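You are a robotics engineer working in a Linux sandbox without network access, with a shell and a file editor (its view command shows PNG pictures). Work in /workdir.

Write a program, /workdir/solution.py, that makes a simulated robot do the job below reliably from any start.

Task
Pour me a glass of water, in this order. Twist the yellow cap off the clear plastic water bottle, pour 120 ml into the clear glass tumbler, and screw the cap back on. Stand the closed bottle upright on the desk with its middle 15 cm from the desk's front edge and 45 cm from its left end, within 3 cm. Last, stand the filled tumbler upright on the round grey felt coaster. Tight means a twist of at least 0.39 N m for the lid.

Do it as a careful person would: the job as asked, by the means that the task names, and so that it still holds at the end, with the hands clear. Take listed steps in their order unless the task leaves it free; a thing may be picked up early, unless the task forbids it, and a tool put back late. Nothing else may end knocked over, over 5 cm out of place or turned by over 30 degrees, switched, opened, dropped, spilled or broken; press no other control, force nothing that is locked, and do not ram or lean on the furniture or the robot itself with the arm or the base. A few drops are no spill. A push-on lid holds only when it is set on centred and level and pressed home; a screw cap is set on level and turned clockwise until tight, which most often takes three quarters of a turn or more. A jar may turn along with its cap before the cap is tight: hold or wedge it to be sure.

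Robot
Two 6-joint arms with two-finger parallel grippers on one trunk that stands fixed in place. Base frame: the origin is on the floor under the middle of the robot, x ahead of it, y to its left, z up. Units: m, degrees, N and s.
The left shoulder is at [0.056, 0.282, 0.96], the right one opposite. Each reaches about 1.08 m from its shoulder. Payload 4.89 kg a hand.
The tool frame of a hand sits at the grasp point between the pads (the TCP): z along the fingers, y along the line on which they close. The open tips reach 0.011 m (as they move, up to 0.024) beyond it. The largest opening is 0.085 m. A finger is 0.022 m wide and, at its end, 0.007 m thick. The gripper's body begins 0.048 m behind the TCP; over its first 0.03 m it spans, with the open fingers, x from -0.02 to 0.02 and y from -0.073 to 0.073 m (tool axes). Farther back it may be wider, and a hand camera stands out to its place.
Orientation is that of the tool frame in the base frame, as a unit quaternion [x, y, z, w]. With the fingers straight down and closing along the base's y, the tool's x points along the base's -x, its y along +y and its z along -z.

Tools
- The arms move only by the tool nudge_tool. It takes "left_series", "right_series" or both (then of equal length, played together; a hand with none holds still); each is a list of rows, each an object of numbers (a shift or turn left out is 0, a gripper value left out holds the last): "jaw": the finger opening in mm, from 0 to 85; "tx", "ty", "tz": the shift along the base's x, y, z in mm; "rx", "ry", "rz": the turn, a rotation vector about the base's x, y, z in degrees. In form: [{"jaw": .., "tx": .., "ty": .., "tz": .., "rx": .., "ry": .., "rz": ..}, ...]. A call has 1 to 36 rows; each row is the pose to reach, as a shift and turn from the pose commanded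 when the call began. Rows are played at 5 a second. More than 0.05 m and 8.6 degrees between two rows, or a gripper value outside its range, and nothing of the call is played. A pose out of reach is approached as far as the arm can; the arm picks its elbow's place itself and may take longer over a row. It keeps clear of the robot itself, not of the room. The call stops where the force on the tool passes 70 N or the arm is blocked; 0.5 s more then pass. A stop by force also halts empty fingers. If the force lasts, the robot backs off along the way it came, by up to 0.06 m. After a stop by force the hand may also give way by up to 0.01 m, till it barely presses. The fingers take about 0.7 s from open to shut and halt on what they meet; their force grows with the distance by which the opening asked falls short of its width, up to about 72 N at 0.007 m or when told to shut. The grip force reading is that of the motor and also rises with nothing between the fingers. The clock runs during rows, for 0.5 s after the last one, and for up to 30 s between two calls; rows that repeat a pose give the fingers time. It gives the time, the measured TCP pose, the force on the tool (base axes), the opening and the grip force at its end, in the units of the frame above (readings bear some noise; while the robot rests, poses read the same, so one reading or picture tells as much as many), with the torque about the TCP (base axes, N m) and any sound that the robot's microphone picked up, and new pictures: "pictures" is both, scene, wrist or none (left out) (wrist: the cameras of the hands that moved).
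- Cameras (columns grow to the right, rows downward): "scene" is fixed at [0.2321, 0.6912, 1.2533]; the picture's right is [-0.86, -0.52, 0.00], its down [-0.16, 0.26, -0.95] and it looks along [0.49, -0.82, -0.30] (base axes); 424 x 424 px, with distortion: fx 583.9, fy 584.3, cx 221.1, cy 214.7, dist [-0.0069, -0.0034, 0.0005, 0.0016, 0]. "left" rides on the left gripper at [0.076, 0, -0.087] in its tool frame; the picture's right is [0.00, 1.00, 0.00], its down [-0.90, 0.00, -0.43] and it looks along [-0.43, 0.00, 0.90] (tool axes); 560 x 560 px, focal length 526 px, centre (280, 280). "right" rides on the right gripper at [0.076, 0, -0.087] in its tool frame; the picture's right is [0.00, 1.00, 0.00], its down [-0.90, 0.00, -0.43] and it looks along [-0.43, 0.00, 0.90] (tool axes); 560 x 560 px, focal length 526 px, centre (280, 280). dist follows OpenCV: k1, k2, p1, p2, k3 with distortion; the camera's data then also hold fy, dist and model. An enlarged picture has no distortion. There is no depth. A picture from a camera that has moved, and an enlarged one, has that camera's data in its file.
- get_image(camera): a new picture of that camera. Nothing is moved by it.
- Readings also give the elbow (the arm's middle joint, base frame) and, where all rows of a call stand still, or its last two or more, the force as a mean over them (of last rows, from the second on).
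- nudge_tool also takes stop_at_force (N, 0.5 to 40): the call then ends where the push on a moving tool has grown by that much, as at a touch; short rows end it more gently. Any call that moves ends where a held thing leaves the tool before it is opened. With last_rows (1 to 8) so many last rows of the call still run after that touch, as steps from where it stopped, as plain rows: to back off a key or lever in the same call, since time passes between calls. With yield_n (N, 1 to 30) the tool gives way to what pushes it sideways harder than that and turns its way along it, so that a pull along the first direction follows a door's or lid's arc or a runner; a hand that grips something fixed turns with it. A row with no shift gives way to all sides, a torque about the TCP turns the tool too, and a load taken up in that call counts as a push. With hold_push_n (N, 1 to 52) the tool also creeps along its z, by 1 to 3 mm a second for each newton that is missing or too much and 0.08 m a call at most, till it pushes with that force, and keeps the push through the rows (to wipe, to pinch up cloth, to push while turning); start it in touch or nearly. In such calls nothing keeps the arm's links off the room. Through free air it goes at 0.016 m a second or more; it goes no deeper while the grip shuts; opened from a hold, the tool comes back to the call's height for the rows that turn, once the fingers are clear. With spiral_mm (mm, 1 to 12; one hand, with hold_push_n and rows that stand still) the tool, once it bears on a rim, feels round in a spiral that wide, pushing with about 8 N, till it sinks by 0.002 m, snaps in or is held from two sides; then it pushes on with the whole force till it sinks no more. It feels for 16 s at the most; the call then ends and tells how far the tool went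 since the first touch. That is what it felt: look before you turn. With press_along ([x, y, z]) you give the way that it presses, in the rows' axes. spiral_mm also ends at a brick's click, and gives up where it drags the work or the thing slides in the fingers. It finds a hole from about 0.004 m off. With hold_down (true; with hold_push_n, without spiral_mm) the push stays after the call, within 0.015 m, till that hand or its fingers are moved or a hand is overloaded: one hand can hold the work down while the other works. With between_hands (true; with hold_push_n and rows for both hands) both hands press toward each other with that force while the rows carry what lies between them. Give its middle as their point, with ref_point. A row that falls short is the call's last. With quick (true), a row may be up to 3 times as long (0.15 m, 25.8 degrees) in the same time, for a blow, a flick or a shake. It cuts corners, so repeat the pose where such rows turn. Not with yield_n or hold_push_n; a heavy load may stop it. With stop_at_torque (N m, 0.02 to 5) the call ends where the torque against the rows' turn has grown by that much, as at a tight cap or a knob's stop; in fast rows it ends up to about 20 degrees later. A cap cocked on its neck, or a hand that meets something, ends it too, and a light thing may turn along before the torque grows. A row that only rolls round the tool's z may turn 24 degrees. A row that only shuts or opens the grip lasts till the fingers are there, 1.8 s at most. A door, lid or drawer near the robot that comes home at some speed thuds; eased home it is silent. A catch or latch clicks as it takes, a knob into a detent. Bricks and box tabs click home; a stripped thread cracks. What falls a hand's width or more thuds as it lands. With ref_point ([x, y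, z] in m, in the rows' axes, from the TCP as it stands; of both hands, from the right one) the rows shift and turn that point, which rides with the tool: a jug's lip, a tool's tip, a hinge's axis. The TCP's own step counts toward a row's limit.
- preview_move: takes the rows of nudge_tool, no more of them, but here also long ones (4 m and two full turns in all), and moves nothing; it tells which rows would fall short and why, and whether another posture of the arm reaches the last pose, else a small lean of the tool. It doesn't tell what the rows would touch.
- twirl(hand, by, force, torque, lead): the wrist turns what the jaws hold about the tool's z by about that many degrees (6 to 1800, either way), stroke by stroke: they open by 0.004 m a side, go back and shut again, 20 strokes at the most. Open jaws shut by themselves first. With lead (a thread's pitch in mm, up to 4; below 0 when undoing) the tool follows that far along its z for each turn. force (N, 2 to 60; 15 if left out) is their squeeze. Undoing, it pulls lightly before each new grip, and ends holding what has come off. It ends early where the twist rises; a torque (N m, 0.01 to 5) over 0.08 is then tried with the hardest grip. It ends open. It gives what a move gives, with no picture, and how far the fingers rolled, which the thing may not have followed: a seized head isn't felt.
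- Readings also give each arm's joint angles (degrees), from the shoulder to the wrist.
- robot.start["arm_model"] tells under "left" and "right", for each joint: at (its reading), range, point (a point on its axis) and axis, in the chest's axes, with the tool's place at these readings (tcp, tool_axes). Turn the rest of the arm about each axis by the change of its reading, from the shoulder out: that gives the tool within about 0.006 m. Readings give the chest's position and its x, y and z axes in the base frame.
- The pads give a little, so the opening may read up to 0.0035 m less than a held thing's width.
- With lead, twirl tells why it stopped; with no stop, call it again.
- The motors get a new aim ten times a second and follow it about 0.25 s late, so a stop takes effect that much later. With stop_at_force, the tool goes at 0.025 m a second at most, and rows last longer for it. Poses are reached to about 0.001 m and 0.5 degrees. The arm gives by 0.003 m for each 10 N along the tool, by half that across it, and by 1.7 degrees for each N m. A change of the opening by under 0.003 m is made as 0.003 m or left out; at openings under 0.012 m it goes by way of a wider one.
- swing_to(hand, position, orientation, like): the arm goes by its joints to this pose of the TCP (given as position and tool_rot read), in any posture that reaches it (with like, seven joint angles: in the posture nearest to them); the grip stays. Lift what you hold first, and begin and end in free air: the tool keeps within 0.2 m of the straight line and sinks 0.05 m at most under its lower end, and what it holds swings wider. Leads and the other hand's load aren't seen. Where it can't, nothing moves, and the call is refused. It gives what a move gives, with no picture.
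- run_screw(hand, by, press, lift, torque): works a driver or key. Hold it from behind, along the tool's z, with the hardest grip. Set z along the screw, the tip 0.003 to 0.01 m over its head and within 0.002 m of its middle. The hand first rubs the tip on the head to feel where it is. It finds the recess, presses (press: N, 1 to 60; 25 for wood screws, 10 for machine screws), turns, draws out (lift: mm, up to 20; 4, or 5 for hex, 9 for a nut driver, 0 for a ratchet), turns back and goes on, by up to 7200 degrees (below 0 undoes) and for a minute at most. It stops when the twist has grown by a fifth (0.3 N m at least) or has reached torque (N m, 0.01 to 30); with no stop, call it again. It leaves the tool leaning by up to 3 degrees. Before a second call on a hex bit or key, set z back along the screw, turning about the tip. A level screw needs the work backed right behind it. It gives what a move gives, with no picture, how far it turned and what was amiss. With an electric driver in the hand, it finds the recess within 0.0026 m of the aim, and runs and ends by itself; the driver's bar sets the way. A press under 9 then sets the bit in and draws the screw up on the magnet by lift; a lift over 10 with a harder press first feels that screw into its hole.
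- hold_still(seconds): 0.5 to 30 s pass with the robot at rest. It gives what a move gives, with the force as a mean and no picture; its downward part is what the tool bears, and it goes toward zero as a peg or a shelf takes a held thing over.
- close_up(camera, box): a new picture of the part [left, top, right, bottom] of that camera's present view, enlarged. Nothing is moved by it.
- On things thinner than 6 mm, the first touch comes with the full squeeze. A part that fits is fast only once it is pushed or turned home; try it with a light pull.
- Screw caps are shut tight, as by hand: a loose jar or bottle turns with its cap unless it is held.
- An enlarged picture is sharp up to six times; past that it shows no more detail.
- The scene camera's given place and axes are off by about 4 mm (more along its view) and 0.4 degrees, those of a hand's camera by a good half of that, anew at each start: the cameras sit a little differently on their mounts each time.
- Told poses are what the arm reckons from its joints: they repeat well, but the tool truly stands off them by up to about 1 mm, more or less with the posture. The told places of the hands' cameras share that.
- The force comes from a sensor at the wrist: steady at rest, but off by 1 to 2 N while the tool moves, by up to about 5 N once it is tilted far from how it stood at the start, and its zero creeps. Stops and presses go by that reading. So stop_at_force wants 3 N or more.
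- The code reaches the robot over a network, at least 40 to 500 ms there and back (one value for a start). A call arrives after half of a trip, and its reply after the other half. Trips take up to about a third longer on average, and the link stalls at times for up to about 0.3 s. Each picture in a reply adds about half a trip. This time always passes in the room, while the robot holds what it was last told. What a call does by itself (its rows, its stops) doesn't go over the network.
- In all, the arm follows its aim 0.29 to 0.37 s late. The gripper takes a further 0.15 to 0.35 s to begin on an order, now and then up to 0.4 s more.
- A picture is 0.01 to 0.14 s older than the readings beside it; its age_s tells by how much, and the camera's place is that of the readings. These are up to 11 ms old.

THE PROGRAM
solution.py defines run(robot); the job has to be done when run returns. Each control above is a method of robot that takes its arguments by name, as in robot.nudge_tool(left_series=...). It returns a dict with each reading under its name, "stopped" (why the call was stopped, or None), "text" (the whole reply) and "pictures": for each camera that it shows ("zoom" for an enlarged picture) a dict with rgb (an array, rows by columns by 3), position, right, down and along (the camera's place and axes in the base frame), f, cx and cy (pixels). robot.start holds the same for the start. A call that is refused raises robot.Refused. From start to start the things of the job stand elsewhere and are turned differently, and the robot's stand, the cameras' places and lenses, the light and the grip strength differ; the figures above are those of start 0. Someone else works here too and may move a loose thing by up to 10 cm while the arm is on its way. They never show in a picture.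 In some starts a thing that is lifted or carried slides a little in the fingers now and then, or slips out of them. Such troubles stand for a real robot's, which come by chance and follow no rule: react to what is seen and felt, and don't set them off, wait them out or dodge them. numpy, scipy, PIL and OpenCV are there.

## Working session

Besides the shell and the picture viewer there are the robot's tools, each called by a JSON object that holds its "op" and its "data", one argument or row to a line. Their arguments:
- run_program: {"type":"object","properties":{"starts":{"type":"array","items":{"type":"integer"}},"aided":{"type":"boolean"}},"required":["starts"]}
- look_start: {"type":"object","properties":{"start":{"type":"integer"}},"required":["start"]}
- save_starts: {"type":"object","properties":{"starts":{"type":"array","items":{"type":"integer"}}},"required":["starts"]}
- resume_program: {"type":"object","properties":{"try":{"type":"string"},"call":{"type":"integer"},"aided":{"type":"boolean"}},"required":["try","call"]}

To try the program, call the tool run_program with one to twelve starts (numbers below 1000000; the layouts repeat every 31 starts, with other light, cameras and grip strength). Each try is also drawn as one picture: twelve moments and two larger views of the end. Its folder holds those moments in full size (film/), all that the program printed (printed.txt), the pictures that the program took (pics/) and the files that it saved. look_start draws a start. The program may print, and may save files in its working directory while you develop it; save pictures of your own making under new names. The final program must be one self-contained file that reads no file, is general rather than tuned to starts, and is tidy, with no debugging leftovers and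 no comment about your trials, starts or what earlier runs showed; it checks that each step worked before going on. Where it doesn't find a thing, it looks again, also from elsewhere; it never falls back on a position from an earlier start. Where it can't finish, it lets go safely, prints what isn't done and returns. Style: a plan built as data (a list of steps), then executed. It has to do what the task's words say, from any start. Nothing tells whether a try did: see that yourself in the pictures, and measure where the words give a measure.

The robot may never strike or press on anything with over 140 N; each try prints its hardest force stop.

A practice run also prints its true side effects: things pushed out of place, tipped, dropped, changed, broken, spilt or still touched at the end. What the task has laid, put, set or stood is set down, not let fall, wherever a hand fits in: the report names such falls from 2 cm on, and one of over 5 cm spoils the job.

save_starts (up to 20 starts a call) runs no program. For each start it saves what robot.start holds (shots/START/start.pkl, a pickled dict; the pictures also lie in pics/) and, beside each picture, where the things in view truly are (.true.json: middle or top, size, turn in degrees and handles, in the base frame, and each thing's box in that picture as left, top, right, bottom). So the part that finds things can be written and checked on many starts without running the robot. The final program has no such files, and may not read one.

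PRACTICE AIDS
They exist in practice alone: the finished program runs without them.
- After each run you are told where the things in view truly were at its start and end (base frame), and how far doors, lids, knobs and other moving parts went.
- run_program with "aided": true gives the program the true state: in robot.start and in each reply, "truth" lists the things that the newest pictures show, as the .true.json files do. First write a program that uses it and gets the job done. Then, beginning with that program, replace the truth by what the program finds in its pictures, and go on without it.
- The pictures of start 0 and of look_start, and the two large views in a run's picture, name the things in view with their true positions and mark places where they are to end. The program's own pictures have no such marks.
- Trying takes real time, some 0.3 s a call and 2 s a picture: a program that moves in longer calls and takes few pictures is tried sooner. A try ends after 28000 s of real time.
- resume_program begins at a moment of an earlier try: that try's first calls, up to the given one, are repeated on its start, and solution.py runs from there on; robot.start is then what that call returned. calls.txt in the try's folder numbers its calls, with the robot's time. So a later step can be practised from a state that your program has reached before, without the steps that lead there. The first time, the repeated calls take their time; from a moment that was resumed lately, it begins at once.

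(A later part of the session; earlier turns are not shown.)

```bash
cd /workdir; cat src/a_head.py src/b_vision.py
```

```text
"""Pour a glass of water with two arms.

The left hand holds the bottle from the side. The right hand turns the cap, watches the
water level with its camera and carries the tumbler. Lengths are in metres, angles in
degrees and volumes in millilitres.
"""
from collections import namedtuple
from functools import lru_cache
from itertools import chain, islice

import cv2
import numpy as np
from scipy.optimize import least_squares
from scipy.spatial.transform import Rotation

# What is asked for.
POUR_ML = 120.0
FROM_FRONT, FROM_LEFT = 0.15, 0.45
TIGHT_NM = 0.39

# The things; heights count from each thing's foot.
DESK_Z = 0.75
CLEAR_DEPTH, EDGE_ROUNDING = 0.27, 0.003
COASTER_R, COASTER_H = 0.048, 0.005
GLASS_H, GLASS_FLOOR, GLASS_RIM_H = 0.092, 0.0103, 0.0907
GLASS_FOOT_R, GLASS_TOP_R, GLASS_RIM_R, GLASS_FLOOR_R = 0.0346, 0.0396, 0.0384, 0.0328
GLASS_FLARE = 0.055
BOTTLE_R, BOTTLE_H, LIP_R = 0.032, 0.213, 0.012
BOTTLE_PROFILE = ((0.0, 0.138, 0.188, BOTTLE_H), (BOTTLE_R, BOTTLE_R, 0.013, 0.013))
CAP_R, CAP_LOW, CAP_TOP = 0.0157, 0.2033, 0.2163
RING_LOW, RING_TOP = 0.1970, 0.2015

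THINGS = ("bottle", "coaster", "tumbler")
ON_BOTTLE, IN_HAND, DROPPED = "on the bottle", "in the hand", "on the desk"
SIZES = {"bottle": (BOTTLE_R, CAP_TOP), "tumbler": (GLASS_TOP_R, GLASS_H)}

# The arms. A pose is x, y, z, heading, dip and roll; at roll 0 the camera is on top.
BASES = {"left": np.array([0.06, 0.42, 0.96]), "right": np.array([0.06, -0.42, 0.96])}
SIDES = {"left": 1.0, "right": -1.0}
UPPER_ARM, FOREARM, WRIST_ASIDE, WRIST_LINK, HAND_LENGTH, REACH = 0.425, 0.392, 0.134, 0.1, 0.242, 0.803
CAMERA_AT = np.array([0.0757, 0.0, -0.0873])
CAMERA_AXES = np.array([[0.0, 1.0, 0.0], [-0.9028, 0.0, -0.43], [-0.43, 0.0, 0.9028]]).T
OPEN = 0.085
RESTS = {"left": (0.5, 0.33, 1.15, -5, 25, 0), "right": (0.5, -0.33, 1.15, 0, 90, 180)}
POSTURES = {"left": (0, 0, 0, 110, 20, -70, 0), "right": (0, 0, 0, 90, 90, 90, 0)}
LOOKOUTS = (
    {"left": ((0.52, 0.12, 1.15, 0, 30, 0), (0.52, 0.38, 1.15, 0, 30, 0)),
     "right": ((0.68, -0.10, 1.2, 0, 90, 180), (0.68, -0.36, 1.2, 0, 90, 180))},
    {"left": ((0.62, 0.05, 1.1, -15, 25, 0), (0.64, 0.3, 1.1, -10, 25, 0)),
     "right": ((0.7, 0.0, 1.12, 20, 75, 180), (0.72, -0.25, 1.12, 0, 75, 180))},
)
TRAVEL, LIFT, COASTER_LIFT = 0.31, 0.02, 0.036
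SQUEEZE, LEAST_LOAD_N = 0.0075, 1.4
CAP_GRIP_H, CAP_SEAT_H, CAP_WIDTH, THREAD_PITCH = 0.222, 0.225, 0.0312, 0.003
FIRST_ROLL, LAST_ROLL = 12, 348

# A grip's approach lists how far back, how high and how dipped the hand is at each look.
Grip = namedtuple("Grip", "hand thing height dip roll width approach")
BOTTLE_GRIP = Grip("left", "bottle", 0.09, 0, 0, 0.0632, ((0.17, TRAVEL, 15), (0.08, 0.15, 0), (0.0, 0.15, 0)))
GLASS_GRIP = Grip("right", "tumbler", 0.066, 42, 180, 0.0772, ((0.13, TRAVEL, 75), (0.1, 0.15, 50), (0.075, 0.07, 42)))
SPARE_GRIP = Grip("left", "tumbler", 0.062, 15, 0, 0.0768, ((0.2, TRAVEL, 25), (0.13, 0.15, 15), (0.075, 0.066, 15)))
GRIPS = (BOTTLE_GRIP, GLASS_GRIP, SPARE_GRIP)

UP = np.array([0.0, 0.0, 1.0])


class Failed(Exception):
    """A step could not be done."""


# ---------------------------------------------------------------- geometry

def turn(vector):
    return Rotation.from_rotvec(vector, degrees=True).as_matrix()


def turn_between(a, b):
    return Rotation.from_matrix(b @ a.T).as_rotvec(degrees=True)


def axes_of(poses):
    return Rotation.from_euler("ZYZ", np.asarray(poses)[..., 3:] + [0, 90, 180], degrees=True).as_matrix()


def dense(path, step=0.02, swing=5.0):
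    """The poses along a path, no farther apart than step and swing."""
    path = np.array(path, float)
    poses = [path[:1]]
    for a, b in zip(path, path[1:]):
        count = max(np.linalg.norm((b - a)[:3]) / step, np.abs((b - a)[3:]).sum() / swing, 1)
        poses.append(np.linspace(a, b, int(np.ceil(count)) + 1)[1:])
    return np.vstack(poses)


def raised(pose, by):
    return np.add(pose, [0, 0, by, 0, 0, 0])


def toward(heading):
    return np.array([np.cos(np.radians(heading)), np.sin(np.radians(heading)), 0.0])


def bearing(vector):
    return float(np.degrees(np.arctan2(vector[1], vector[0])))


def at(place, height=0.0):
    """The point at this height over the desk."""
    return np.array([place[0], place[1], DESK_Z + height])


def apart(a, b):
    return float(np.hypot(a[0] - b[0], a[1] - b[1]))


def circle(count, first=0.0, last=360.0):
    """Unit points of a level arc, and their tangents."""
    a = np.radians(first + (last - first) * (np.arange(count) + 0.5) / count)
    return np.c_[np.cos(a), np.sin(a), 0 * a], np.c_[-np.sin(a), np.cos(a), 0 * a]


def grid(*axes):
    return np.stack(np.meshgrid(*axes, indexing="ij"), -1).reshape(-1, len(axes))


def around(reach, step):
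    return step * np.arange(-round(reach / step), round(reach / step) + 1)


# ---------------------------------------------------------------- seeing

class View:
    """A picture with its camera."""

    def __init__(self, rgb, position, axes, f, centre):
        self.rgb, self.position, self.axes, self.f = rgb, position, axes, f
        self.centre = np.array(centre, float)
        self.grey = rgb.astype(np.float32).mean(2)
        self.fields = {}

    @classmethod
    def of(cls, picture, shift):
        """The view of a hand's picture; shift corrects the camera's place, in tool axes."""
        axes = np.column_stack([picture[name] for name in ("right", "down", "along")])
        return cls(picture["rgb"], picture["position"], axes, picture["f"], (picture["cx"], picture["cy"])).shifted(shift)

    def in_tool(self, shift):
        """The same picture, seen in the frame of the tool that carries the camera."""
        return View(self.rgb, CAMERA_AT + shift, CAMERA_AXES, self.f, self.centre)

    def project(self, points):
        local = (points - self.position) @ self.axes
        return self.centre + self.f * local[..., :2] / np.maximum(local[..., 2:], 1e-3)

    def ray(self, pixel):
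        return self.axes @ np.r_[(np.asarray(pixel) - self.centre) / self.f, 1.0]

    def shifted(self, shift):
        """The same view with its camera's place corrected by a shift in tool axes."""
        return View(self.rgb, self.position + self.axes @ CAMERA_AXES.T @ shift, self.axes, self.f, self.centre)

    def box(self, point, reach):
        """The square of the picture that holds everything within reach of a point."""
        size = len(self.rgb)
        half = min(reach * self.f / np.linalg.norm(point - self.position), size / 2)
        middle = np.clip(self.project(point), half, size - half)
        return [int(value) for value in np.r_[middle - half, middle + half]]

    def read(self, image, pixels, outside=0.0):
        flat = pixels.reshape(-1, pixels.shape[-2], 2).astype(np.float32) - 0.5
        parts = [cv2.remap(image, flat[i:i + 30000], None, cv2.INTER_LINEAR, borderValue=(outside,) * 3)
                 for i in range(0, len(flat), 30000)]
        return np.concatenate(parts).reshape(pixels.shape[:-1] + image.shape[2:])

    def brightness(self, blur=1.0):
        return np.log(cv2.GaussianBlur(self.grey, (0, 0), blur) + 15.0)

    def edge_field(self, spread, floor):
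        """The doubled-angle direction of the gradient, faded where it is no more than grain."""
        if (spread, floor) not in self.fields:
            image = self.brightness()
            gx, gy = cv2.Sobel(image, cv2.CV_32F, 1, 0), cv2.Sobel(image, cv2.CV_32F, 0, 1)
            power = gx * gx + gy * gy
            power += floor ** 2 * np.median(power) + 1e-9
            field = np.dstack([(gx * gx - gy * gy) / power, 2 * gx * gy / power])
            self.fields[spread, floor] = cv2.GaussianBlur(field, (0, 0), spread)
        return self.fields[spread, floor]

    def edge_match(self, points, tangents, spread, floor=2.5):
        """How well the picture's edges run along the given curve points, from -1 to 1."""
        pixels = self.project(points)
        t = self.project(points + 1e-3 * tangents) - pixels
        tx, ty = t[..., 0], t[..., 1]
        field = self.read(self.edge_field(spread, floor), pixels)
        return -(field[..., 0] * (tx * tx - ty * ty) + field[..., 1] * 2 * tx * ty) / (tx * tx + ty * ty + 1e-12)


def camera_shift(views):
    """How far a hand's camera sits off its told place, from the side faces of the open fingers."""
    along, across = np.linspace(-0.018, 0.008, 20), np.linspace(0.0452, 0.0497, 10)
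    inner = np.array([[0.011, side * 0.0447, z] for side in (1, -1) for z in along])
    outer = np.array([[0.011, side * 0.0502, z] for side in (1, -1) for z in along])
    tip = np.array([[0.011, side * y, 0.0100] for side in (1, -1) for y in across])
    points = np.vstack([inner, outer, tip])
    tangents = np.array([UP] * 80 + [[0.0, 1.0, 0.0]] * 20)
    outward = np.sign(inner * [0, 1, 0]) * 0.0006
    views = [view.in_tool(np.zeros(3)) for view in views]
    best = np.zeros(3)
    for reach, step, spread in ((0.007, 0.0007, 1.4), (0.001, 0.0002, 0.7)):
        shifts = best + grid(*[around(reach, step)] * 3)[:, None]
        score = 0.0
        for view in views:
            image = view.brightness()
            rise = (view.read(image, view.project(inner + outward - shifts))
                    - view.read(image, view.project(inner - outward - shifts)))
            score += view.edge_match(points - shifts, tangents, spread, 8.0).mean(1) + 0.4 * np.tanh(rise / 0.3).mean(1)
        best = shifts[score.argmax(), 0]
    return best


def desk_line(views, starts, way, span):
    """Distances from the start points, along way, at which the dark desk top ends."""
    steps = np.arange(0.0, span, 0.002)
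    points = starts[:, None] + steps[:, None] * way
    found = np.full(len(starts), np.nan)
    for view in views:
        values = view.read(view.brightness(1.5), view.project(points), np.nan)
        for i, row in enumerate(values):
            seen = np.flatnonzero(np.isfinite(row))
            if len(seen) < 40:
                continue
            row = row[seen]
            total = np.r_[0.0, np.cumsum(row)]
            k = np.arange(10, len(row) - 10)
            rise = (total[k + 10] - 2 * total[k] + total[k - 10]) / 10
            beyond = (total[-1] - total[k]) / (len(row) - k) - total[k] / k
            best = np.argmax(np.minimum(rise, beyond))
            if min(rise[best], beyond[best]) > 0.25:
                found[i] = steps[seen[k[best]]]
    return found


def agreed(values, least):
    """The value on which at least so many of the measures agree, or None."""
    values = values[np.isfinite(values)]
    if len(values) < least:
        return None
    near = np.abs(values[:, None] - values) < 0.006
    best = near[near.sum(1).argmax()]
    return float(np.median(values[best])) if best.sum() >= least else None


def find_desk(views):
    """The x of the desk's front edge and the y of its left end, or None."""
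    ys = np.arange(-0.5, 0.5, 0.01)
    back = agreed(desk_line(views, np.c_[0 * ys + 0.9, ys, 0 * ys + DESK_Z], np.array([-1.0, 0, 0]), 0.45), 25)
    if back is None:
        return None
    front = 0.9 - back
    xs = front + np.arange(0.03, 0.22, 0.005)
    side = agreed(desk_line(views, np.c_[xs, 0 * xs + 0.25, 0 * xs + DESK_Z], np.array([0, 1.0, 0]), 0.5), 12)
    return None if side is None else (front + EDGE_ROUNDING, 0.25 + side)


def best_place(score, area, steps):
    """Coarse-to-fine search for the place (x, y) with the highest score(places, step)."""
    places = grid(np.arange(area[0], area[1], steps[0]), np.arange(area[2], area[3], steps[0]))
    for step, finer in zip(steps, steps[1:] + (None,)):
        values = np.concatenate([score(places[i:i + 4000], step) for i in range(0, len(places), 4000)])
        best = places[values.argmax()]
        if finer:
            places = best + grid(around(1.5 * step, finer), around(1.5 * step, finer))
    return best, float(values.max())


def find_coaster(views, area):
    """The middle of a light disc of the coaster's size on the dark desk, or None."""
    rim = circle(36)[0]
    images = [view.brightness(1.5) for view in views]

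    def score(places, step):
        middles = np.c_[places, np.full(len(places), DESK_Z + COASTER_H)][:, None]
        gap = 0.002 + step / 2
        values = []
        for view, image in zip(views, images):
            inside, outside = (view.read(image, view.project(middles + r * rim), np.nan)
                               for r in (COASTER_R - gap, COASTER_R + gap))
            values.append(np.nan_to_num(np.tanh((inside - outside) / 0.7)).mean(1))
        return np.max(values, 0) + 0.1 * np.mean(values, 0)

    place, value = best_place(score, area, (0.006, 0.002, 0.001))
    return place if value > 0.45 else None


def glass_match(view, feet, spread):
    """How well the outline of a tumbler standing at each of these foot points fits the picture."""
    ring, along = circle(48)
    way = (view.position - feet) * [1, 1, 0]
    distance = np.linalg.norm(way, axis=1, keepdims=True)
    way = way / distance
    across = np.cross(UP, way)
    feet = feet[:, None]
    rim = view.edge_match(feet + GLASS_RIM_H * UP + GLASS_RIM_R * ring, along, spread).mean(1)
    floor = view.edge_match(feet + GLASS_FLOOR * UP + GLASS_FLOOR_R * ring[::2], along[::2], spread).mean(1)
    c, s = circle(12, -70, 70)[0][:, :2].T[..., None]
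    foot = view.edge_match(feet + GLASS_FOOT_R * (c * way[:, None] + s * across[:, None]),
                           c * across[:, None] - s * way[:, None], spread).mean(1)
    heights = np.linspace(0.008, 0.084, 12)[:, None]
    lean = np.minimum((GLASS_FOOT_R + GLASS_FLARE * (view.position[2] - DESK_Z)) / distance, 1.0)
    sides = 0.0
    for side in (1, -1):
        out = (lean * way + side * np.sqrt(1 - lean ** 2) * across)[:, None]
        line = feet + (GLASS_FOOT_R - 0.0003 + GLASS_FLARE * heights) * out + heights * UP
        sides += view.edge_match(line, UP + GLASS_FLARE * out, spread).mean(1) / 2
    rings = 0.65 * rim + 0.2 * floor + 0.15 * foot
    return 0.35 * rings + 0.15 * sides + 0.5 * np.minimum(rings, sides + 0.1)


def find_glass(views, area, bottle, lift, expected):
    """The place of the tumbler, or None; the bottle's own outline is left out."""
    def score(places, step):
        feet = np.c_[places, np.full(len(places), DESK_Z + lift)]
        values = []
        for view in views:
            pixels = step * view.f / np.linalg.norm(at(places.mean(0)) - view.position)
            values.append(glass_match(view, feet, max(0.8, round(0.8 * pixels) / 2)))
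        return np.sort(values, 0)[-2:].mean(0) * (np.linalg.norm(places - bottle, axis=1) > 0.065)

    place, value = best_place(score, area, (0.004, 0.0015, 0.0005))
    note("glass", place, value)
    return place if value > (0.2 if apart(place, expected) < 0.006 else 0.27) else None


def glass_foot(view, place):
    """The foot point at which the tumbler's outline fits this one picture best."""
    foot = at(place)
    for reach, step, spread in ((0.005, 0.001, 2.5), (0.0015, 0.0003, 1.0)):
        feet = foot + grid(*[around(reach, step)] * 3)
        foot = feet[glass_match(view, feet, spread).argmax()]
    return foot


def yellow_patches(view):
    """The outlines (pixels) of the saturated yellow patches, largest first."""
    r, g, b = cv2.split(cv2.GaussianBlur(view.rgb.astype(np.float32), (0, 0), 0.8))
    yellow = np.minimum(r, 1.15 * g) - b
    mask = (yellow > 0.42 * (r + 12)) & (g > 0.55 * r) & (g < 1.12 * r) & (yellow > 22)
    count, labels, stats, _ = cv2.connectedComponentsWithStats(
        cv2.morphologyEx(mask.astype(np.uint8), cv2.MORPH_CLOSE, np.ones((7, 7), np.uint8)))
    patches = []
    for k in sorted(range(1, count), key=lambda k: -stats[k, 4])[:8]:
        if stats[k, 4] > 60:
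            own = (labels == k) & mask
            near = cv2.dilate(own.astype(np.uint8), np.ones((3, 3), np.uint8)) > 0
            strong = near & (yellow > 0.45 * cv2.dilate(yellow, np.ones((7, 7), np.uint8)))
            rows, columns = np.nonzero(strong if strong.any() else own)
            patches.append(cv2.convexHull(np.c_[columns, rows].astype(np.float32))[:, 0] + 0.5)
    return patches


def fit_outline(view, outline, shape, start, weights, sides):
    """Fit the convex outline of shape(parameters) to a patch; weights tie them to their start.

    Gives the parameters and the remaining misfit in metres."""
    ways = circle(32, *sides)[0][:, :2]
    extent = (outline @ ways.T).max(0) + 0.3

    def misfit(p):
        return (view.project(shape(p)) @ ways.T).max(0) - extent

    fit = least_squares(lambda p: np.r_[misfit(p), weights * (p - start)], start,
                        loss="soft_l1", x_scale=0.001, max_nfev=40).x
    scale = np.linalg.norm(shape(fit).mean(0) - view.position) / view.f
    return fit, float(np.abs(misfit(fit)).mean() * scale)


def band(low, top, rounded=0.0):
    """Points on the edges of an upright band as wide as the cap."""
    ring = circle(48)[0]
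    return np.vstack([CAP_R * ring + low * UP, CAP_R * ring + (top - rounded) * UP,
                      (CAP_R - 0.3 * rounded) * ring + (top - 0.3 * rounded) * UP, (CAP_R - rounded) * ring + top * UP])


def find_band(view, points, area, spread):
    """The place under the yellow patch that has the shape of these points, or None.

    The outline counts up to spread degrees to either side of its lower edge."""
    found = []
    middle = points.mean(0)
    for outline in yellow_patches(view):
        low, high = outline.min(0), outline.max(0)
        if low.min() < 2 or high.max() > len(view.rgb) - 2:
            continue
        ray = view.ray((low + high) / 2)
        start = view.position + ray * 2 * CAP_R * view.f / max(high[0] - low[0], 1.0) - middle
        if abs(start[2] - DESK_Z) > 0.08:
            continue
        start = at(start)
        lower = bearing(view.project(start) - view.project(start + middle))
        foot, misfit = fit_outline(view, outline, lambda p: points + p, start, np.array([0, 0, 3000.0]),
                                   (lower - spread, lower + spread))
        inside = area[0] < foot[0] < area[1] and area[2] < foot[1] < area[3]
        if inside and misfit < 0.0011 and abs(foot[2] - DESK_Z) < 0.008:
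            found.append((misfit, foot[:2]))
    return min(found, key=lambda item: item[0])[1] if found else None


def find_bottle(views, area, closed):
    """The place of the bottle from its cap and ring, or from the bare side of the ring alone, or None."""
    points, spread = (band(RING_LOW, CAP_TOP, 0.0025), 180) if closed else (band(RING_LOW, RING_TOP), 105)
    places = [find_band(view, points, area, spread) for view in views]
    places = [place for place in places if place is not None]
    return np.median(places, 0) if places else None


def fit_patch(view, shape, weights, reach, sides):
    """The shifts, at most reach, with which shape(shifts) covers these sides of a yellow patch, or None."""
    start = np.zeros(len(weights))
    size = np.ptp(view.project(shape(start)), axis=0).max()
    fits = [fit_outline(view, outline, shape, start, np.array(weights), sides) for outline in yellow_patches(view)
            if np.ptp(outline, axis=0).max() > 0.7 * size]
    note("patch", fits)
    fits = [(misfit, shifts) for shifts, misfit in fits if misfit < 0.0015 and np.abs(shifts).max() < reach]
    return min(fits, key=lambda fit: fit[0])[1] if fits else None


def cap_slide(view):
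    """How far the held cap has slid into the hand, in a view in the tool's frame; None if it is gone."""
    points = (CAP_GRIP_H + 0.0015) * UP - band(CAP_LOW, CAP_TOP, 0.0025)
    shifts = fit_patch(view, lambda p: points - p[0] * UP, [30.0], 0.03, (55.0, 125.0))
    return None if shifts is None else shifts[0]


def neck_slide(view, middle, axes):
    """How far the ring of a tilted bottle is off, in the holding tool's axes, or None.

    middle is where the gripped point is thought to be. A slide along the bottle shows only from the side."""
    points = band(RING_LOW, RING_TOP)[:, ::-1] - [BOTTLE_GRIP.height, 0, 0]
    ring = middle + axes @ points.mean(0)
    bare = bearing(view.project(ring) - view.project(ring + 0.01 * axes[:, 0]))
    weights = [250.0 if axes[2, 0] > 0.5 else 1e5, 30.0]
    shifts = fit_patch(view, lambda p: middle + (points + [p[0], 0, p[1]]) @ axes.T, weights, 0.05, (bare - 70, bare + 70))
    return None if shifts is None else np.array([shifts[0], 0.0, shifts[1]])


class Gauge:
    """Reads the tumbler's content off its far wall, where the water begins as a lighter haze."""

    LEVELS = np.arange(0.003, 0.049, 0.0002)
    REFRACTION, MENISCUS = 0.0015, 0.0017

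    def __init__(self, view, foot):
        way = bearing(foot - view.position)
        radii = GLASS_FLOOR_R - self.REFRACTION + GLASS_FLARE * self.LEVELS
        self.foot = foot
        self.wall = (foot + radii[:, None, None] * circle(60, way - 55, way + 55)[0]
                     + (GLASS_FLOOR + self.LEVELS)[:, None, None] * UP)
        self.fit = glass_match(view, foot[None], 1.5)[0]
        self.blank = self.unroll(view)

    @staticmethod
    def volume(level):
        top = GLASS_FLOOR_R + GLASS_FLARE * level
        return 1e6 * np.pi * level * (GLASS_FLOOR_R ** 2 + GLASS_FLOOR_R * top + top ** 2) / 3

    def unroll(self, view):
        return view.read(view.brightness(0.8), view.project(self.wall))

    def in_place(self, view):
        return glass_match(view, self.foot[None], 1.5)[0] > 0.4 * self.fit

    def read(self, view):
        """The volume under the highest new step from light to dark; 0 where no new water shows."""
        step = np.r_[np.ones(8), 0, 0, 0, -np.ones(8)].astype(np.float32)[:, None] / 8
        drop = np.median(cv2.filter2D(self.unroll(view) - self.blank, -1, step), 1)
        steps = np.flatnonzero(drop > 0.055)
        note("level", drop.max())
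        if not len(steps):
            return 0.0
        near = slice(max(steps[-1] - 12, 0), steps[-1] + 4)
        weights = np.maximum(drop[near] - 0.6 * drop[near].max(), 0)
        return float(self.volume(np.average(self.LEVELS[near], weights=weights) - self.MENISCUS))
```

```bash
cd /workdir; cat src/c_room.py src/d_arm.py
```

```text
# ---------------------------------------------------------------- finding room

def arm_balls(hand, poses, opening):
    """Balls that cover hand and forearm at each pose (middles, radii), and which poses the arm reaches.

    The left arm works with its wrist turned over, the right one as it starts."""
    poses, side = np.atleast_2d(poses), SIDES[hand]
    axes = axes_of(poses)
    z = axes[:, :, 2]
    wrist = poses[:, :3] - HAND_LENGTH * z - BASES[hand]
    plane = np.radians(arm_plane(hand, (wrist + BASES[hand]).T))
    out, normal = np.c_[np.cos(plane), np.sin(plane), 0 * plane], np.c_[-np.sin(plane), np.cos(plane), 0 * plane]
    link = side * np.cross(normal, z)
    bend = np.linalg.norm(link, axis=1)
    link /= bend[:, None]
    knuckle = wrist - WRIST_LINK * link + side * WRIST_ASIDE * normal
    span = np.linalg.norm(knuckle, axis=1)
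    rise = np.arcsin(knuckle[:, 2] / span) + np.arccos(
        np.minimum((UPPER_ARM ** 2 + span ** 2 - FOREARM ** 2) / (2 * UPPER_ARM * span), 1.0))
    elbow = UPPER_ARM * (np.cos(rise)[:, None] * out + np.sin(rise)[:, None] * UP)
    unrolled = (np.cross(link, z) * axes[:, :, 1]).sum(1) > np.cos(np.radians(172))
    half = opening / 2
    parts = np.array([(0, s * y, depth, r) for s in (1, -1) for y, depth, r in
                      ((half + 0.004, 0.004, 0.013), (half + 0.008, -0.022, 0.016), (half + 0.008, -0.055, 0.023))]
                     + [(0, 0, -0.09, 0.042), (0, 0, -0.135, 0.045), (0, 0, -0.185, 0.047), (0.076, 0, -0.1, 0.033)])
    joints = [wrist, wrist - WRIST_LINK * link] + [knuckle + k * (elbow - knuckle) for k in (0.0, 0.25, 0.5)]
    middles = np.concatenate([poses[:, None, :3] + parts[:, :3] @ axes.transpose(0, 2, 1),
                              BASES[hand] + np.stack(joints, 1)], 1)
    return middles, np.r_[parts[:, 3], [0.06] * 5], (span < REACH) & (span > 0.3) & (bend > 0.35) & unrolled


def arm_plane(hand, wrist):
    """The bearing of the upright plane in which the arm lies with its wrist at this place."""
    x, y = wrist[0] - BASES[hand][0], wrist[1] - BASES[hand][1]
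    return np.degrees(np.arctan2(y, x) + SIDES[hand] * np.arcsin(WRIST_ASIDE / np.hypot(x, y)))


def arms_apart(left_poses, right_pose):
    left, left_radii, _ = arm_balls("left", left_poses, BOTTLE_GRIP.width)
    right, right_radii, _ = arm_balls("right", right_pose, CAP_WIDTH)
    return (np.linalg.norm(left[:, :, None] - right[0], axis=-1) - left_radii[:, None] - right_radii).min()


def grip_pose(grip, place, heading):
    return np.r_[at(place, grip.height), heading, grip.dip, grip.roll]


def way_in(grip, place, heading):
    """The poses by which a hand comes to its grip, the grip's own last."""
    return [np.r_[at(place, height) - back * toward(heading), heading, dip, grip.roll]
            for back, height, dip in grip.approach] + [grip_pose(grip, place, heading)]


def cap_pose(place, height, roll, aside=0.0):
    """The right hand over the bottle; aside shifts it so that the neck comes under its camera."""
    pose = np.r_[at(place, height), arm_plane("right", place), 90.0, roll]
    pose[:3] -= aside * axes_of(pose)[:, 0]
    return pose


def pour_pose(place, heading, tilt, slid=0.0):
    """The left hand's pose that tilts the bottle's lip over a tumbler, clear of its rim and of the desk.

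    slid is how far the neck has moved in the hand, in tool axes."""
    c, s = np.cos(np.radians(tilt)), np.sin(np.radians(tilt))
    height = 0.025 + max(GLASS_H, BOTTLE_H * c + (BOTTLE_R - LIP_R) * s)
    back = np.interp(tilt, (0, 30, 45, 55), (0.115, 0.06, 0.026, 0.012))
    pose = np.r_[at(place, height) + back * toward(heading + 90), heading, 0.0, tilt]
    pose[:3] -= axes_of(pose) @ np.add([BOTTLE_H - BOTTLE_GRIP.height, LIP_R, 0.0], slid)
    return pose


def watch_pose(place, heading, roll):
    """The right hand's pose that shows tumbler and bottle neck beside the cap that it holds."""
    sight = axes_of([0, 0, 0, heading, 24, roll])
    axes = sight @ turn([0, 12, 0])
    angles = Rotation.from_matrix(axes).as_euler("ZYZ", degrees=True) - [0, 90, 180]
    return np.r_[at(place, 0.068) - 0.28 * sight[:, 2] - axes @ CAMERA_AT, angles[:2], angles[2] % 360]


def first_found(results):
    return next((result for result in results if result is not None), None)


class Desk:
    """Where the things stand, and the moves that there is room for."""

    def __init__(self, front, left_end):
        self.front, self.left_end = front, left_end
        self.goal = (front + FROM_FRONT, left_end - FROM_LEFT)
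        self.area = (front + 0.01, front + 0.48, -0.62, left_end)
        self.places = {}

    def spots(self, near):
        """Places on the desk's clear front strip, off the coaster, nearest first."""
        spots = grid(self.front + np.arange(0.055, 0.2, 0.035), np.arange(-0.3, self.left_end - 0.09, 0.04))
        return sorted((tuple(spot) for spot in spots if self.bare(spot)), key=lambda spot: apart(spot, near))

    def bare(self, place):
        return (0.045 < place[0] - self.front < CLEAR_DEPTH - 0.05
                and apart(place, self.places["coaster"]) > COASTER_R + GLASS_FOOT_R + 0.015)

    def ground(self, place):
        """The height over the desk at which a vessel stands at this place."""
        return COASTER_H if apart(place, self.places["coaster"]) < COASTER_R else 0.0

    def room(self, hand, poses, opening, *things):
        """The least gap between the arm and the desk or the given (thing, place); negative out of reach."""
        middles, radii, reached = arm_balls(hand, poses, opening)
        x, y, z = middles.transpose(2, 0, 1)
        clutter = np.interp(x - self.front, (CLEAR_DEPTH, CLEAR_DEPTH + 0.03, 0.45, 0.5), (0, 0.025, 0.025, 0.11))
        gaps = np.hypot(np.maximum(self.front - x, 0), np.maximum(z - DESK_Z - clutter, 0)) + 0.005
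        for thing, place in things:
            radius, height = SIZES[thing]
            gaps = np.minimum(gaps, np.hypot(np.maximum(np.hypot(x - place[0], y - place[1]) - radius, 0),
                                             np.maximum(z - DESK_Z - height, 0)))
        return float((gaps - radii).min()) if reached.all() else -1.0

    @lru_cache(maxsize=None)
    def heading_at(self, grip, place, other):
        """The heading from which a hand best takes or leaves a thing at this place, or None."""
        ahead = bearing(np.subtract(place, BASES[grip.hand][:2]))
        best, least = None, 0.008
        for offset in (0, -10, 10, -20, 20, -30, 30, -40, 40):
            room = min(self.room(grip.hand, dense(way_in(grip, place, ahead + offset), 0.03, 15), OPEN, other), 0.025)
            if room > least + 0.002:
                best, least = ahead + offset, room
            if least > 0.022:
                break
        return best

    def legs(self, poses):
        """The (lift, poses) of a carry's legs; over the coaster they are higher and short, so as not to drag it."""
        near = [k for k in range(1, len(poses)) if apart(poses[k], self.places["coaster"]) < COASTER_R + GLASS_TOP_R]
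        first, *others = np.split(poses, near[::2])
        return [(LIFT, first)] + [(COASTER_LIFT, leg) for leg in others]

    def passable(self, grip, stops, other):
        """Whether a thing can be carried just over the desk through these (place, heading)."""
        poses = dense([raised(grip_pose(grip, *stop), LIFT) for stop in stops], 0.02, 8)
        gaps = np.linalg.norm(poses[:, :2] - other[1], axis=1) - BOTTLE_R - GLASS_TOP_R
        return gaps.min() > min(0.02, gaps[0] - 0.001) and self.room(grip.hand, poses, grip.width, other) > 0.008

    @lru_cache(maxsize=None)
    def route(self, grip, start, end, other, last_heading=None):
        """The (place, heading) stops by which a hand carries a thing past the other one, or None."""
        first = start, self.heading_at(grip, start, other)
        if first[1] is None or apart(end, other[1]) < 0.095:
            return None
        last = end, self.heading_at(grip, end, other) if last_heading is None else last_heading
        if last[1] is None:
            return None
        if self.passable(grip, (first, last), other):
            return first, last
        for via in sorted(self.spots(start), key=lambda spot: apart(start, spot) + apart(spot, end))[:40]:
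            middle = via, self.heading_at(grip, via, other) if apart(via, other[1]) > 0.095 else None
            if middle[1] is not None and self.passable(grip, (first, middle, last), other):
                return first, middle, last
        return None

    def carries(self, goals, grips):
        """The (grip, route) of each carry that takes the things to these (thing, place) in turn, or None."""
        places, carries = dict(self.places), []
        for thing, end in goals:
            if places[thing] == end:
                continue
            other = next((name, places[name]) for name in SIZES if name != thing)
            routes = ((grip, self.route(grip, places[thing], end, other)) for grip in grips if grip.thing == thing)
            carries.append(next(((grip, route) for grip, route in routes if route), None))
            if carries[-1] is None:
                return None
            places[thing] = end
        return carries

    def carries_after_clearing(self, goals, grips, movable):
        """As carries, but if need be one of the movable things is first stood somewhere else."""
        firsts = [[]] + [[(thing, spot)] for thing in movable for spot in self.spots(self.places[thing])[::2]
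                         if apart(spot, self.goal) > 0.06]
        return first_found(self.carries(first + goals, grips) for first in firsts)

    @lru_cache(maxsize=None)
    def pour_setup(self, place, coaster):
        """The left hand's heading and the right hand's pose for a pour at this place, or None."""
        for heading in (-20, -10, -30, 0):
            tilting = np.array([pour_pose(place, heading, tilt) for tilt in range(0, 105, 8)])
            if (place[0] + 0.25 * toward(heading + 90)[0] > self.front + CLEAR_DEPTH
                    or self.room("left", tilting, BOTTLE_GRIP.width, ("tumbler", place)) < 0.006):
                continue
            for sight in (heading + 70, heading + 55, heading + 85):
                for roll in (270, 90):
                    watch = watch_pose(place, sight, roll)
                    if (apart(at(place) + 0.07 * toward(sight), coaster) > 0.09
                            and self.room("right", [raised(watch, 0.15), watch], CAP_WIDTH) > 0.03
                            and arms_apart(tilting, watch) > 0.05):
                        return heading, watch
        return None

    def route_to_pour(self, station, place):
        heading = self.pour_setup(place, self.places["coaster"])[0]
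        beside = tuple(pour_pose(place, heading, 0.0)[:2])
        return self.route(BOTTLE_GRIP, station, beside, ("tumbler", place), heading)

    @lru_cache(maxsize=None)
    def cap_reachable(self, place):
        poses = [cap_pose(place, TRAVEL, roll, 0.04) for roll in (90, 270)]
        return self.room("right", poses, OPEN) > 0

    def good_for_pour(self, place):
        """Whether the tumbler can be filled here and then be taken past the finished bottle."""
        coaster = self.places["coaster"]
        return bool(self.bare(place) and apart(place, self.goal) > 0.115 and self.pour_setup(place, coaster)
                    and self.route(GLASS_GRIP, place, coaster, ("bottle", self.goal)))

    def good_station(self, station, place):
        """Whether the bottle can be opened and shut here with the tumbler at place."""
        return bool(self.bare(station) and apart(station, self.goal) > 0.055 and apart(station, place) > 0.115
                    and station[1] > place[1] + 0.05 and self.cap_reachable(station)
                    and self.route_to_pour(station, place)
                    and self.route(BOTTLE_GRIP, station, self.goal, ("tumbler", place)))

    def layouts(self):
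        """Good places for the tumbler and the bottle, the present ones first, each in both orders."""
        bottle, tumbler = self.places["bottle"], self.places["tumbler"]
        for place in filter(self.good_for_pour, [tumbler] + self.spots(np.add(self.goal, (0.0, -0.18)))):
            stations = [bottle] + self.spots(at(place) + 0.13 * toward(100))
            for station in islice((spot for spot in stations if self.good_station(spot, place)), 2):
                yield [("tumbler", place), ("bottle", station)]
                yield [("bottle", station), ("tumbler", place)]

    def arrangement(self, grips):
        """The carries after which the bottle can be opened and the tumbler filled, or None."""
        return first_found(chain(
            (self.carries(goals, grips) for goals in islice(self.layouts(), 60)),
            (self.carries_after_clearing(goals, grips, SIZES) for goals in islice(self.layouts(), 12))))


# ---------------------------------------------------------------- the arms

class Arm:
    """An arm with its hand and its camera."""

    def __init__(self, robot, hand, readings):
        self.robot, self.hand, self.readings = robot, hand, readings
        self.angles = np.array(RESTS[hand][3:], float)
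        self.camera_shift = np.zeros(3)

    def __getitem__(self, reading):
        return np.array(self.readings[f"{self.hand}_{reading}"])

    @property
    def pose(self):
        return np.r_[self["position"], self.angles]

    @property
    def axes(self):
        return Rotation.from_quat(self["tool_rot"]).as_matrix()

    def call(self, control, **arguments):
        try:
            reply = getattr(self.robot, control)(**arguments)
        except self.robot.Refused as refusal:
            raise Failed(f"the robot refused a call: {refusal}") from None
        self.readings.update(reply)
        return reply

    def play(self, rows, **options):
        """Play rows; gives why they were stopped, or None."""
        return self.call("nudge_tool", **{f"{self.hand}_series": rows}, **options)["stopped"]

    def follow(self, path, step, swing, settle=True, **options):
        """Go along a path of poses; gives why the arm was stopped, or None."""
        poses = dense([self.pose, *path], step, swing)[1:]
        if swing > 8:
            poses = np.vstack([self.pose, poses])
        if settle:
            poses = np.vstack([poses, poses[-1]])
        size = min(36, int(165 / swing))
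        for part in np.array_split(poses, -(-len(poses) // size)):
            passed = dense([self.pose, *part], 1.0, 1.0)
            rows = np.c_[1000 * (part[:, :3] - self["position"]), turn_between(self.axes, axes_of(part))]
            stopped = self.play([dict(zip(("tx", "ty", "tz", "rx", "ry", "rz"), row)) for row in rows.tolist()], **options)
            if stopped or np.linalg.norm(turn_between(self.axes, axes_of(part[-1]))) > 3:
                self.angles = passed[np.linalg.norm(turn_between(self.axes, axes_of(passed)), axis=1).argmin(), 3:]
                return stopped or "it fell short"
            self.angles = part[-1, 3:]
        return None

    def move(self, *path, step=0.04, swing=7.0, **options):
        """Go along a path through free air."""
        stopped = self.follow(path, step, swing, **options)
        if stopped or np.linalg.norm(self["position"] - path[-1][:3]) > 0.008:
            raise Failed(f"the {self.hand} arm did not get to its aim: {stopped or 'it fell short'}")

    def feel(self, pose, force, step=0.004):
        """Go to a pose, but stop at a touch; tells whether it was stopped."""
        return bool(self.follow([pose], step, 4.0, settle=False, stop_at_force=force))

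    def roll(self, to):
        """Roll the hand in free air."""
        self.move(np.r_[self.pose[:5], to], swing=20.0)

    def swing(self, pose):
        self.call("swing_to", hand=self.hand, position=list(pose[:3]), like=list(POSTURES[self.hand]),
                  orientation=Rotation.from_matrix(axes_of(pose)).as_quat().tolist())
        self.angles = np.array(pose[3:], float)

    def jaw(self, opening):
        self.play([{"jaw": round(1000 * opening, 1)}] * 2)

    def grips(self, width):
        return -0.004 < self["width"] - width < 0.003

    def wait(self, seconds):
        self.call("hold_still", seconds=seconds)

    def rise(self):
        """Go straight up to the height at which the hand clears all things."""
        if self.pose[2] < DESK_Z + TRAVEL - 0.005:
            self.move(np.r_[at(self.pose, TRAVEL), self.angles])

    def look(self):
        return View.of(self.call("get_image", camera=self.hand)["pictures"][self.hand], self.camera_shift)

    def look_closely(self, box):
        """An enlarged view, and the time at which it was taken."""
        picture = self.call("close_up", camera=self.hand, box=box)["pictures"]["zoom"]
        return View.of(picture, self.camera_shift), self.readings["time"] - picture["age_s"]


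class Pouring:
    """The left hand tips the bottle over the tumbler while the right one watches neck and water."""

    FIRST_TILT, LAST_TILT = 56.0, 104.0
    SHORT_ML, TOP_UP_ML = 5.0, 18.0
    MOST_RISE_ML, MOST_FALL_ML = 30.0, 12.0

    def __init__(self, left, right):
        self.left, self.right = left, right
        self.poured, self.tilt = 0.0, self.FIRST_TILT
        self.place = self.heading = self.box = self.gauge = self.slid = None

    @property
    def full(self):
        return self.poured > POUR_ML - self.SHORT_ML

    def aim(self, place, heading):
        """Take the measure of the tumbler that stands before the right hand's camera."""
        self.place, self.heading, self.slid = place, heading, np.zeros(3)
        self.box = self.right.look().box(at(place, 0.088), 0.102)
        view = self.right.look_closely(self.box)[0]
        self.gauge = Gauge(view, glass_foot(view, place))
        note("foot", self.gauge.foot)

    def tip(self, tilt, swing):
        now = self.left.pose[5]
        tilts = np.linspace(now, tilt, int(abs(tilt - now) / (swing - 0.1)) + 2)[1:]
        self.left.move(*[pour_pose(self.place, self.heading, value, self.slid) for value in tilts],
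                       swing=swing, settle=False)

    def watch(self):
        """Read the gauge and follow the neck if it has moved; gives the reading and its time."""
        view, time = self.right.look_closely(self.box)
        if not self.left.grips(BOTTLE_GRIP.width):
            raise Failed("the bottle is no longer in the hand")
        if not self.gauge.in_place(view):
            raise Failed("the tumbler is no longer in its place")
        off = neck_slide(view, self.left["position"] + self.left.axes @ self.slid, self.left.axes)
        note("lip", off, self.slid)
        if off is not None and np.linalg.norm(off) > 0.007:
            self.slid = self.slid + np.clip(off, -0.015, 0.015)
        reading = self.gauge.read(view)
        self.poured = min(reading or self.poured, self.poured + self.MOST_RISE_ML)
        return reading, time

    def trickle(self):
        """Tilt on, no faster than the water rises, until the measure is about full or its level is hidden.

        Moving water reads high, a thin stream most of all; a full stream runs on for a moment."""
        excess, run_on = (6.0, 0.0) if self.poured > POUR_ML - self.TOP_UP_ML else (1.0, 1.3)
        levels, times, last = [], [], 0.0
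        while self.tilt < self.LAST_TILT:
            self.tip(self.tilt, 3.0)
            reading, time = self.watch()
            levels, times = levels[-2:] + [self.poured], times[-2:] + [time]
            flow = (self.poured - levels[0]) / max(time - times[0], 1.0)
            missing = POUR_ML + excess - self.poured
            note("pour", self.tilt, self.poured, flow, time)
            if missing < run_on * np.clip(flow, 2.0, 15.0) or reading < last - self.MOST_FALL_ML:
                return
            wanted, last = np.clip(missing / 7, 2.5, 7.0), reading
            if not self.poured:
                self.tilt += 3.0 if self.tilt < 68 else 1.5
            elif flow < wanted:
                self.tilt += 0.085 * wanted + 0.1
        raise Failed("no more water comes out of the bottle")

    def fill(self):
        """Pour, let the water come to rest, and add to it until the measure is full; ends upright."""
        try:
            self.left.move(pour_pose(self.place, self.heading, 0.0))
            self.tip(self.FIRST_TILT, 4.0)
            self.watch()
            for _ in range(6):
                self.trickle()
                self.tilt -= 1.0
                self.tip(self.tilt - 15, 7.0)
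                self.left.wait(2.0)
                self.watch()
                note("calm", self.poured)
                if self.full:
                    return
            raise Failed("the measure did not get full")
        finally:
            self.tilt = max(self.tilt - 4.0, self.FIRST_TILT)
            self.tip(min(self.left.pose[5], self.FIRST_TILT), 7.0)
            self.tip(0.0, 4.0)
```

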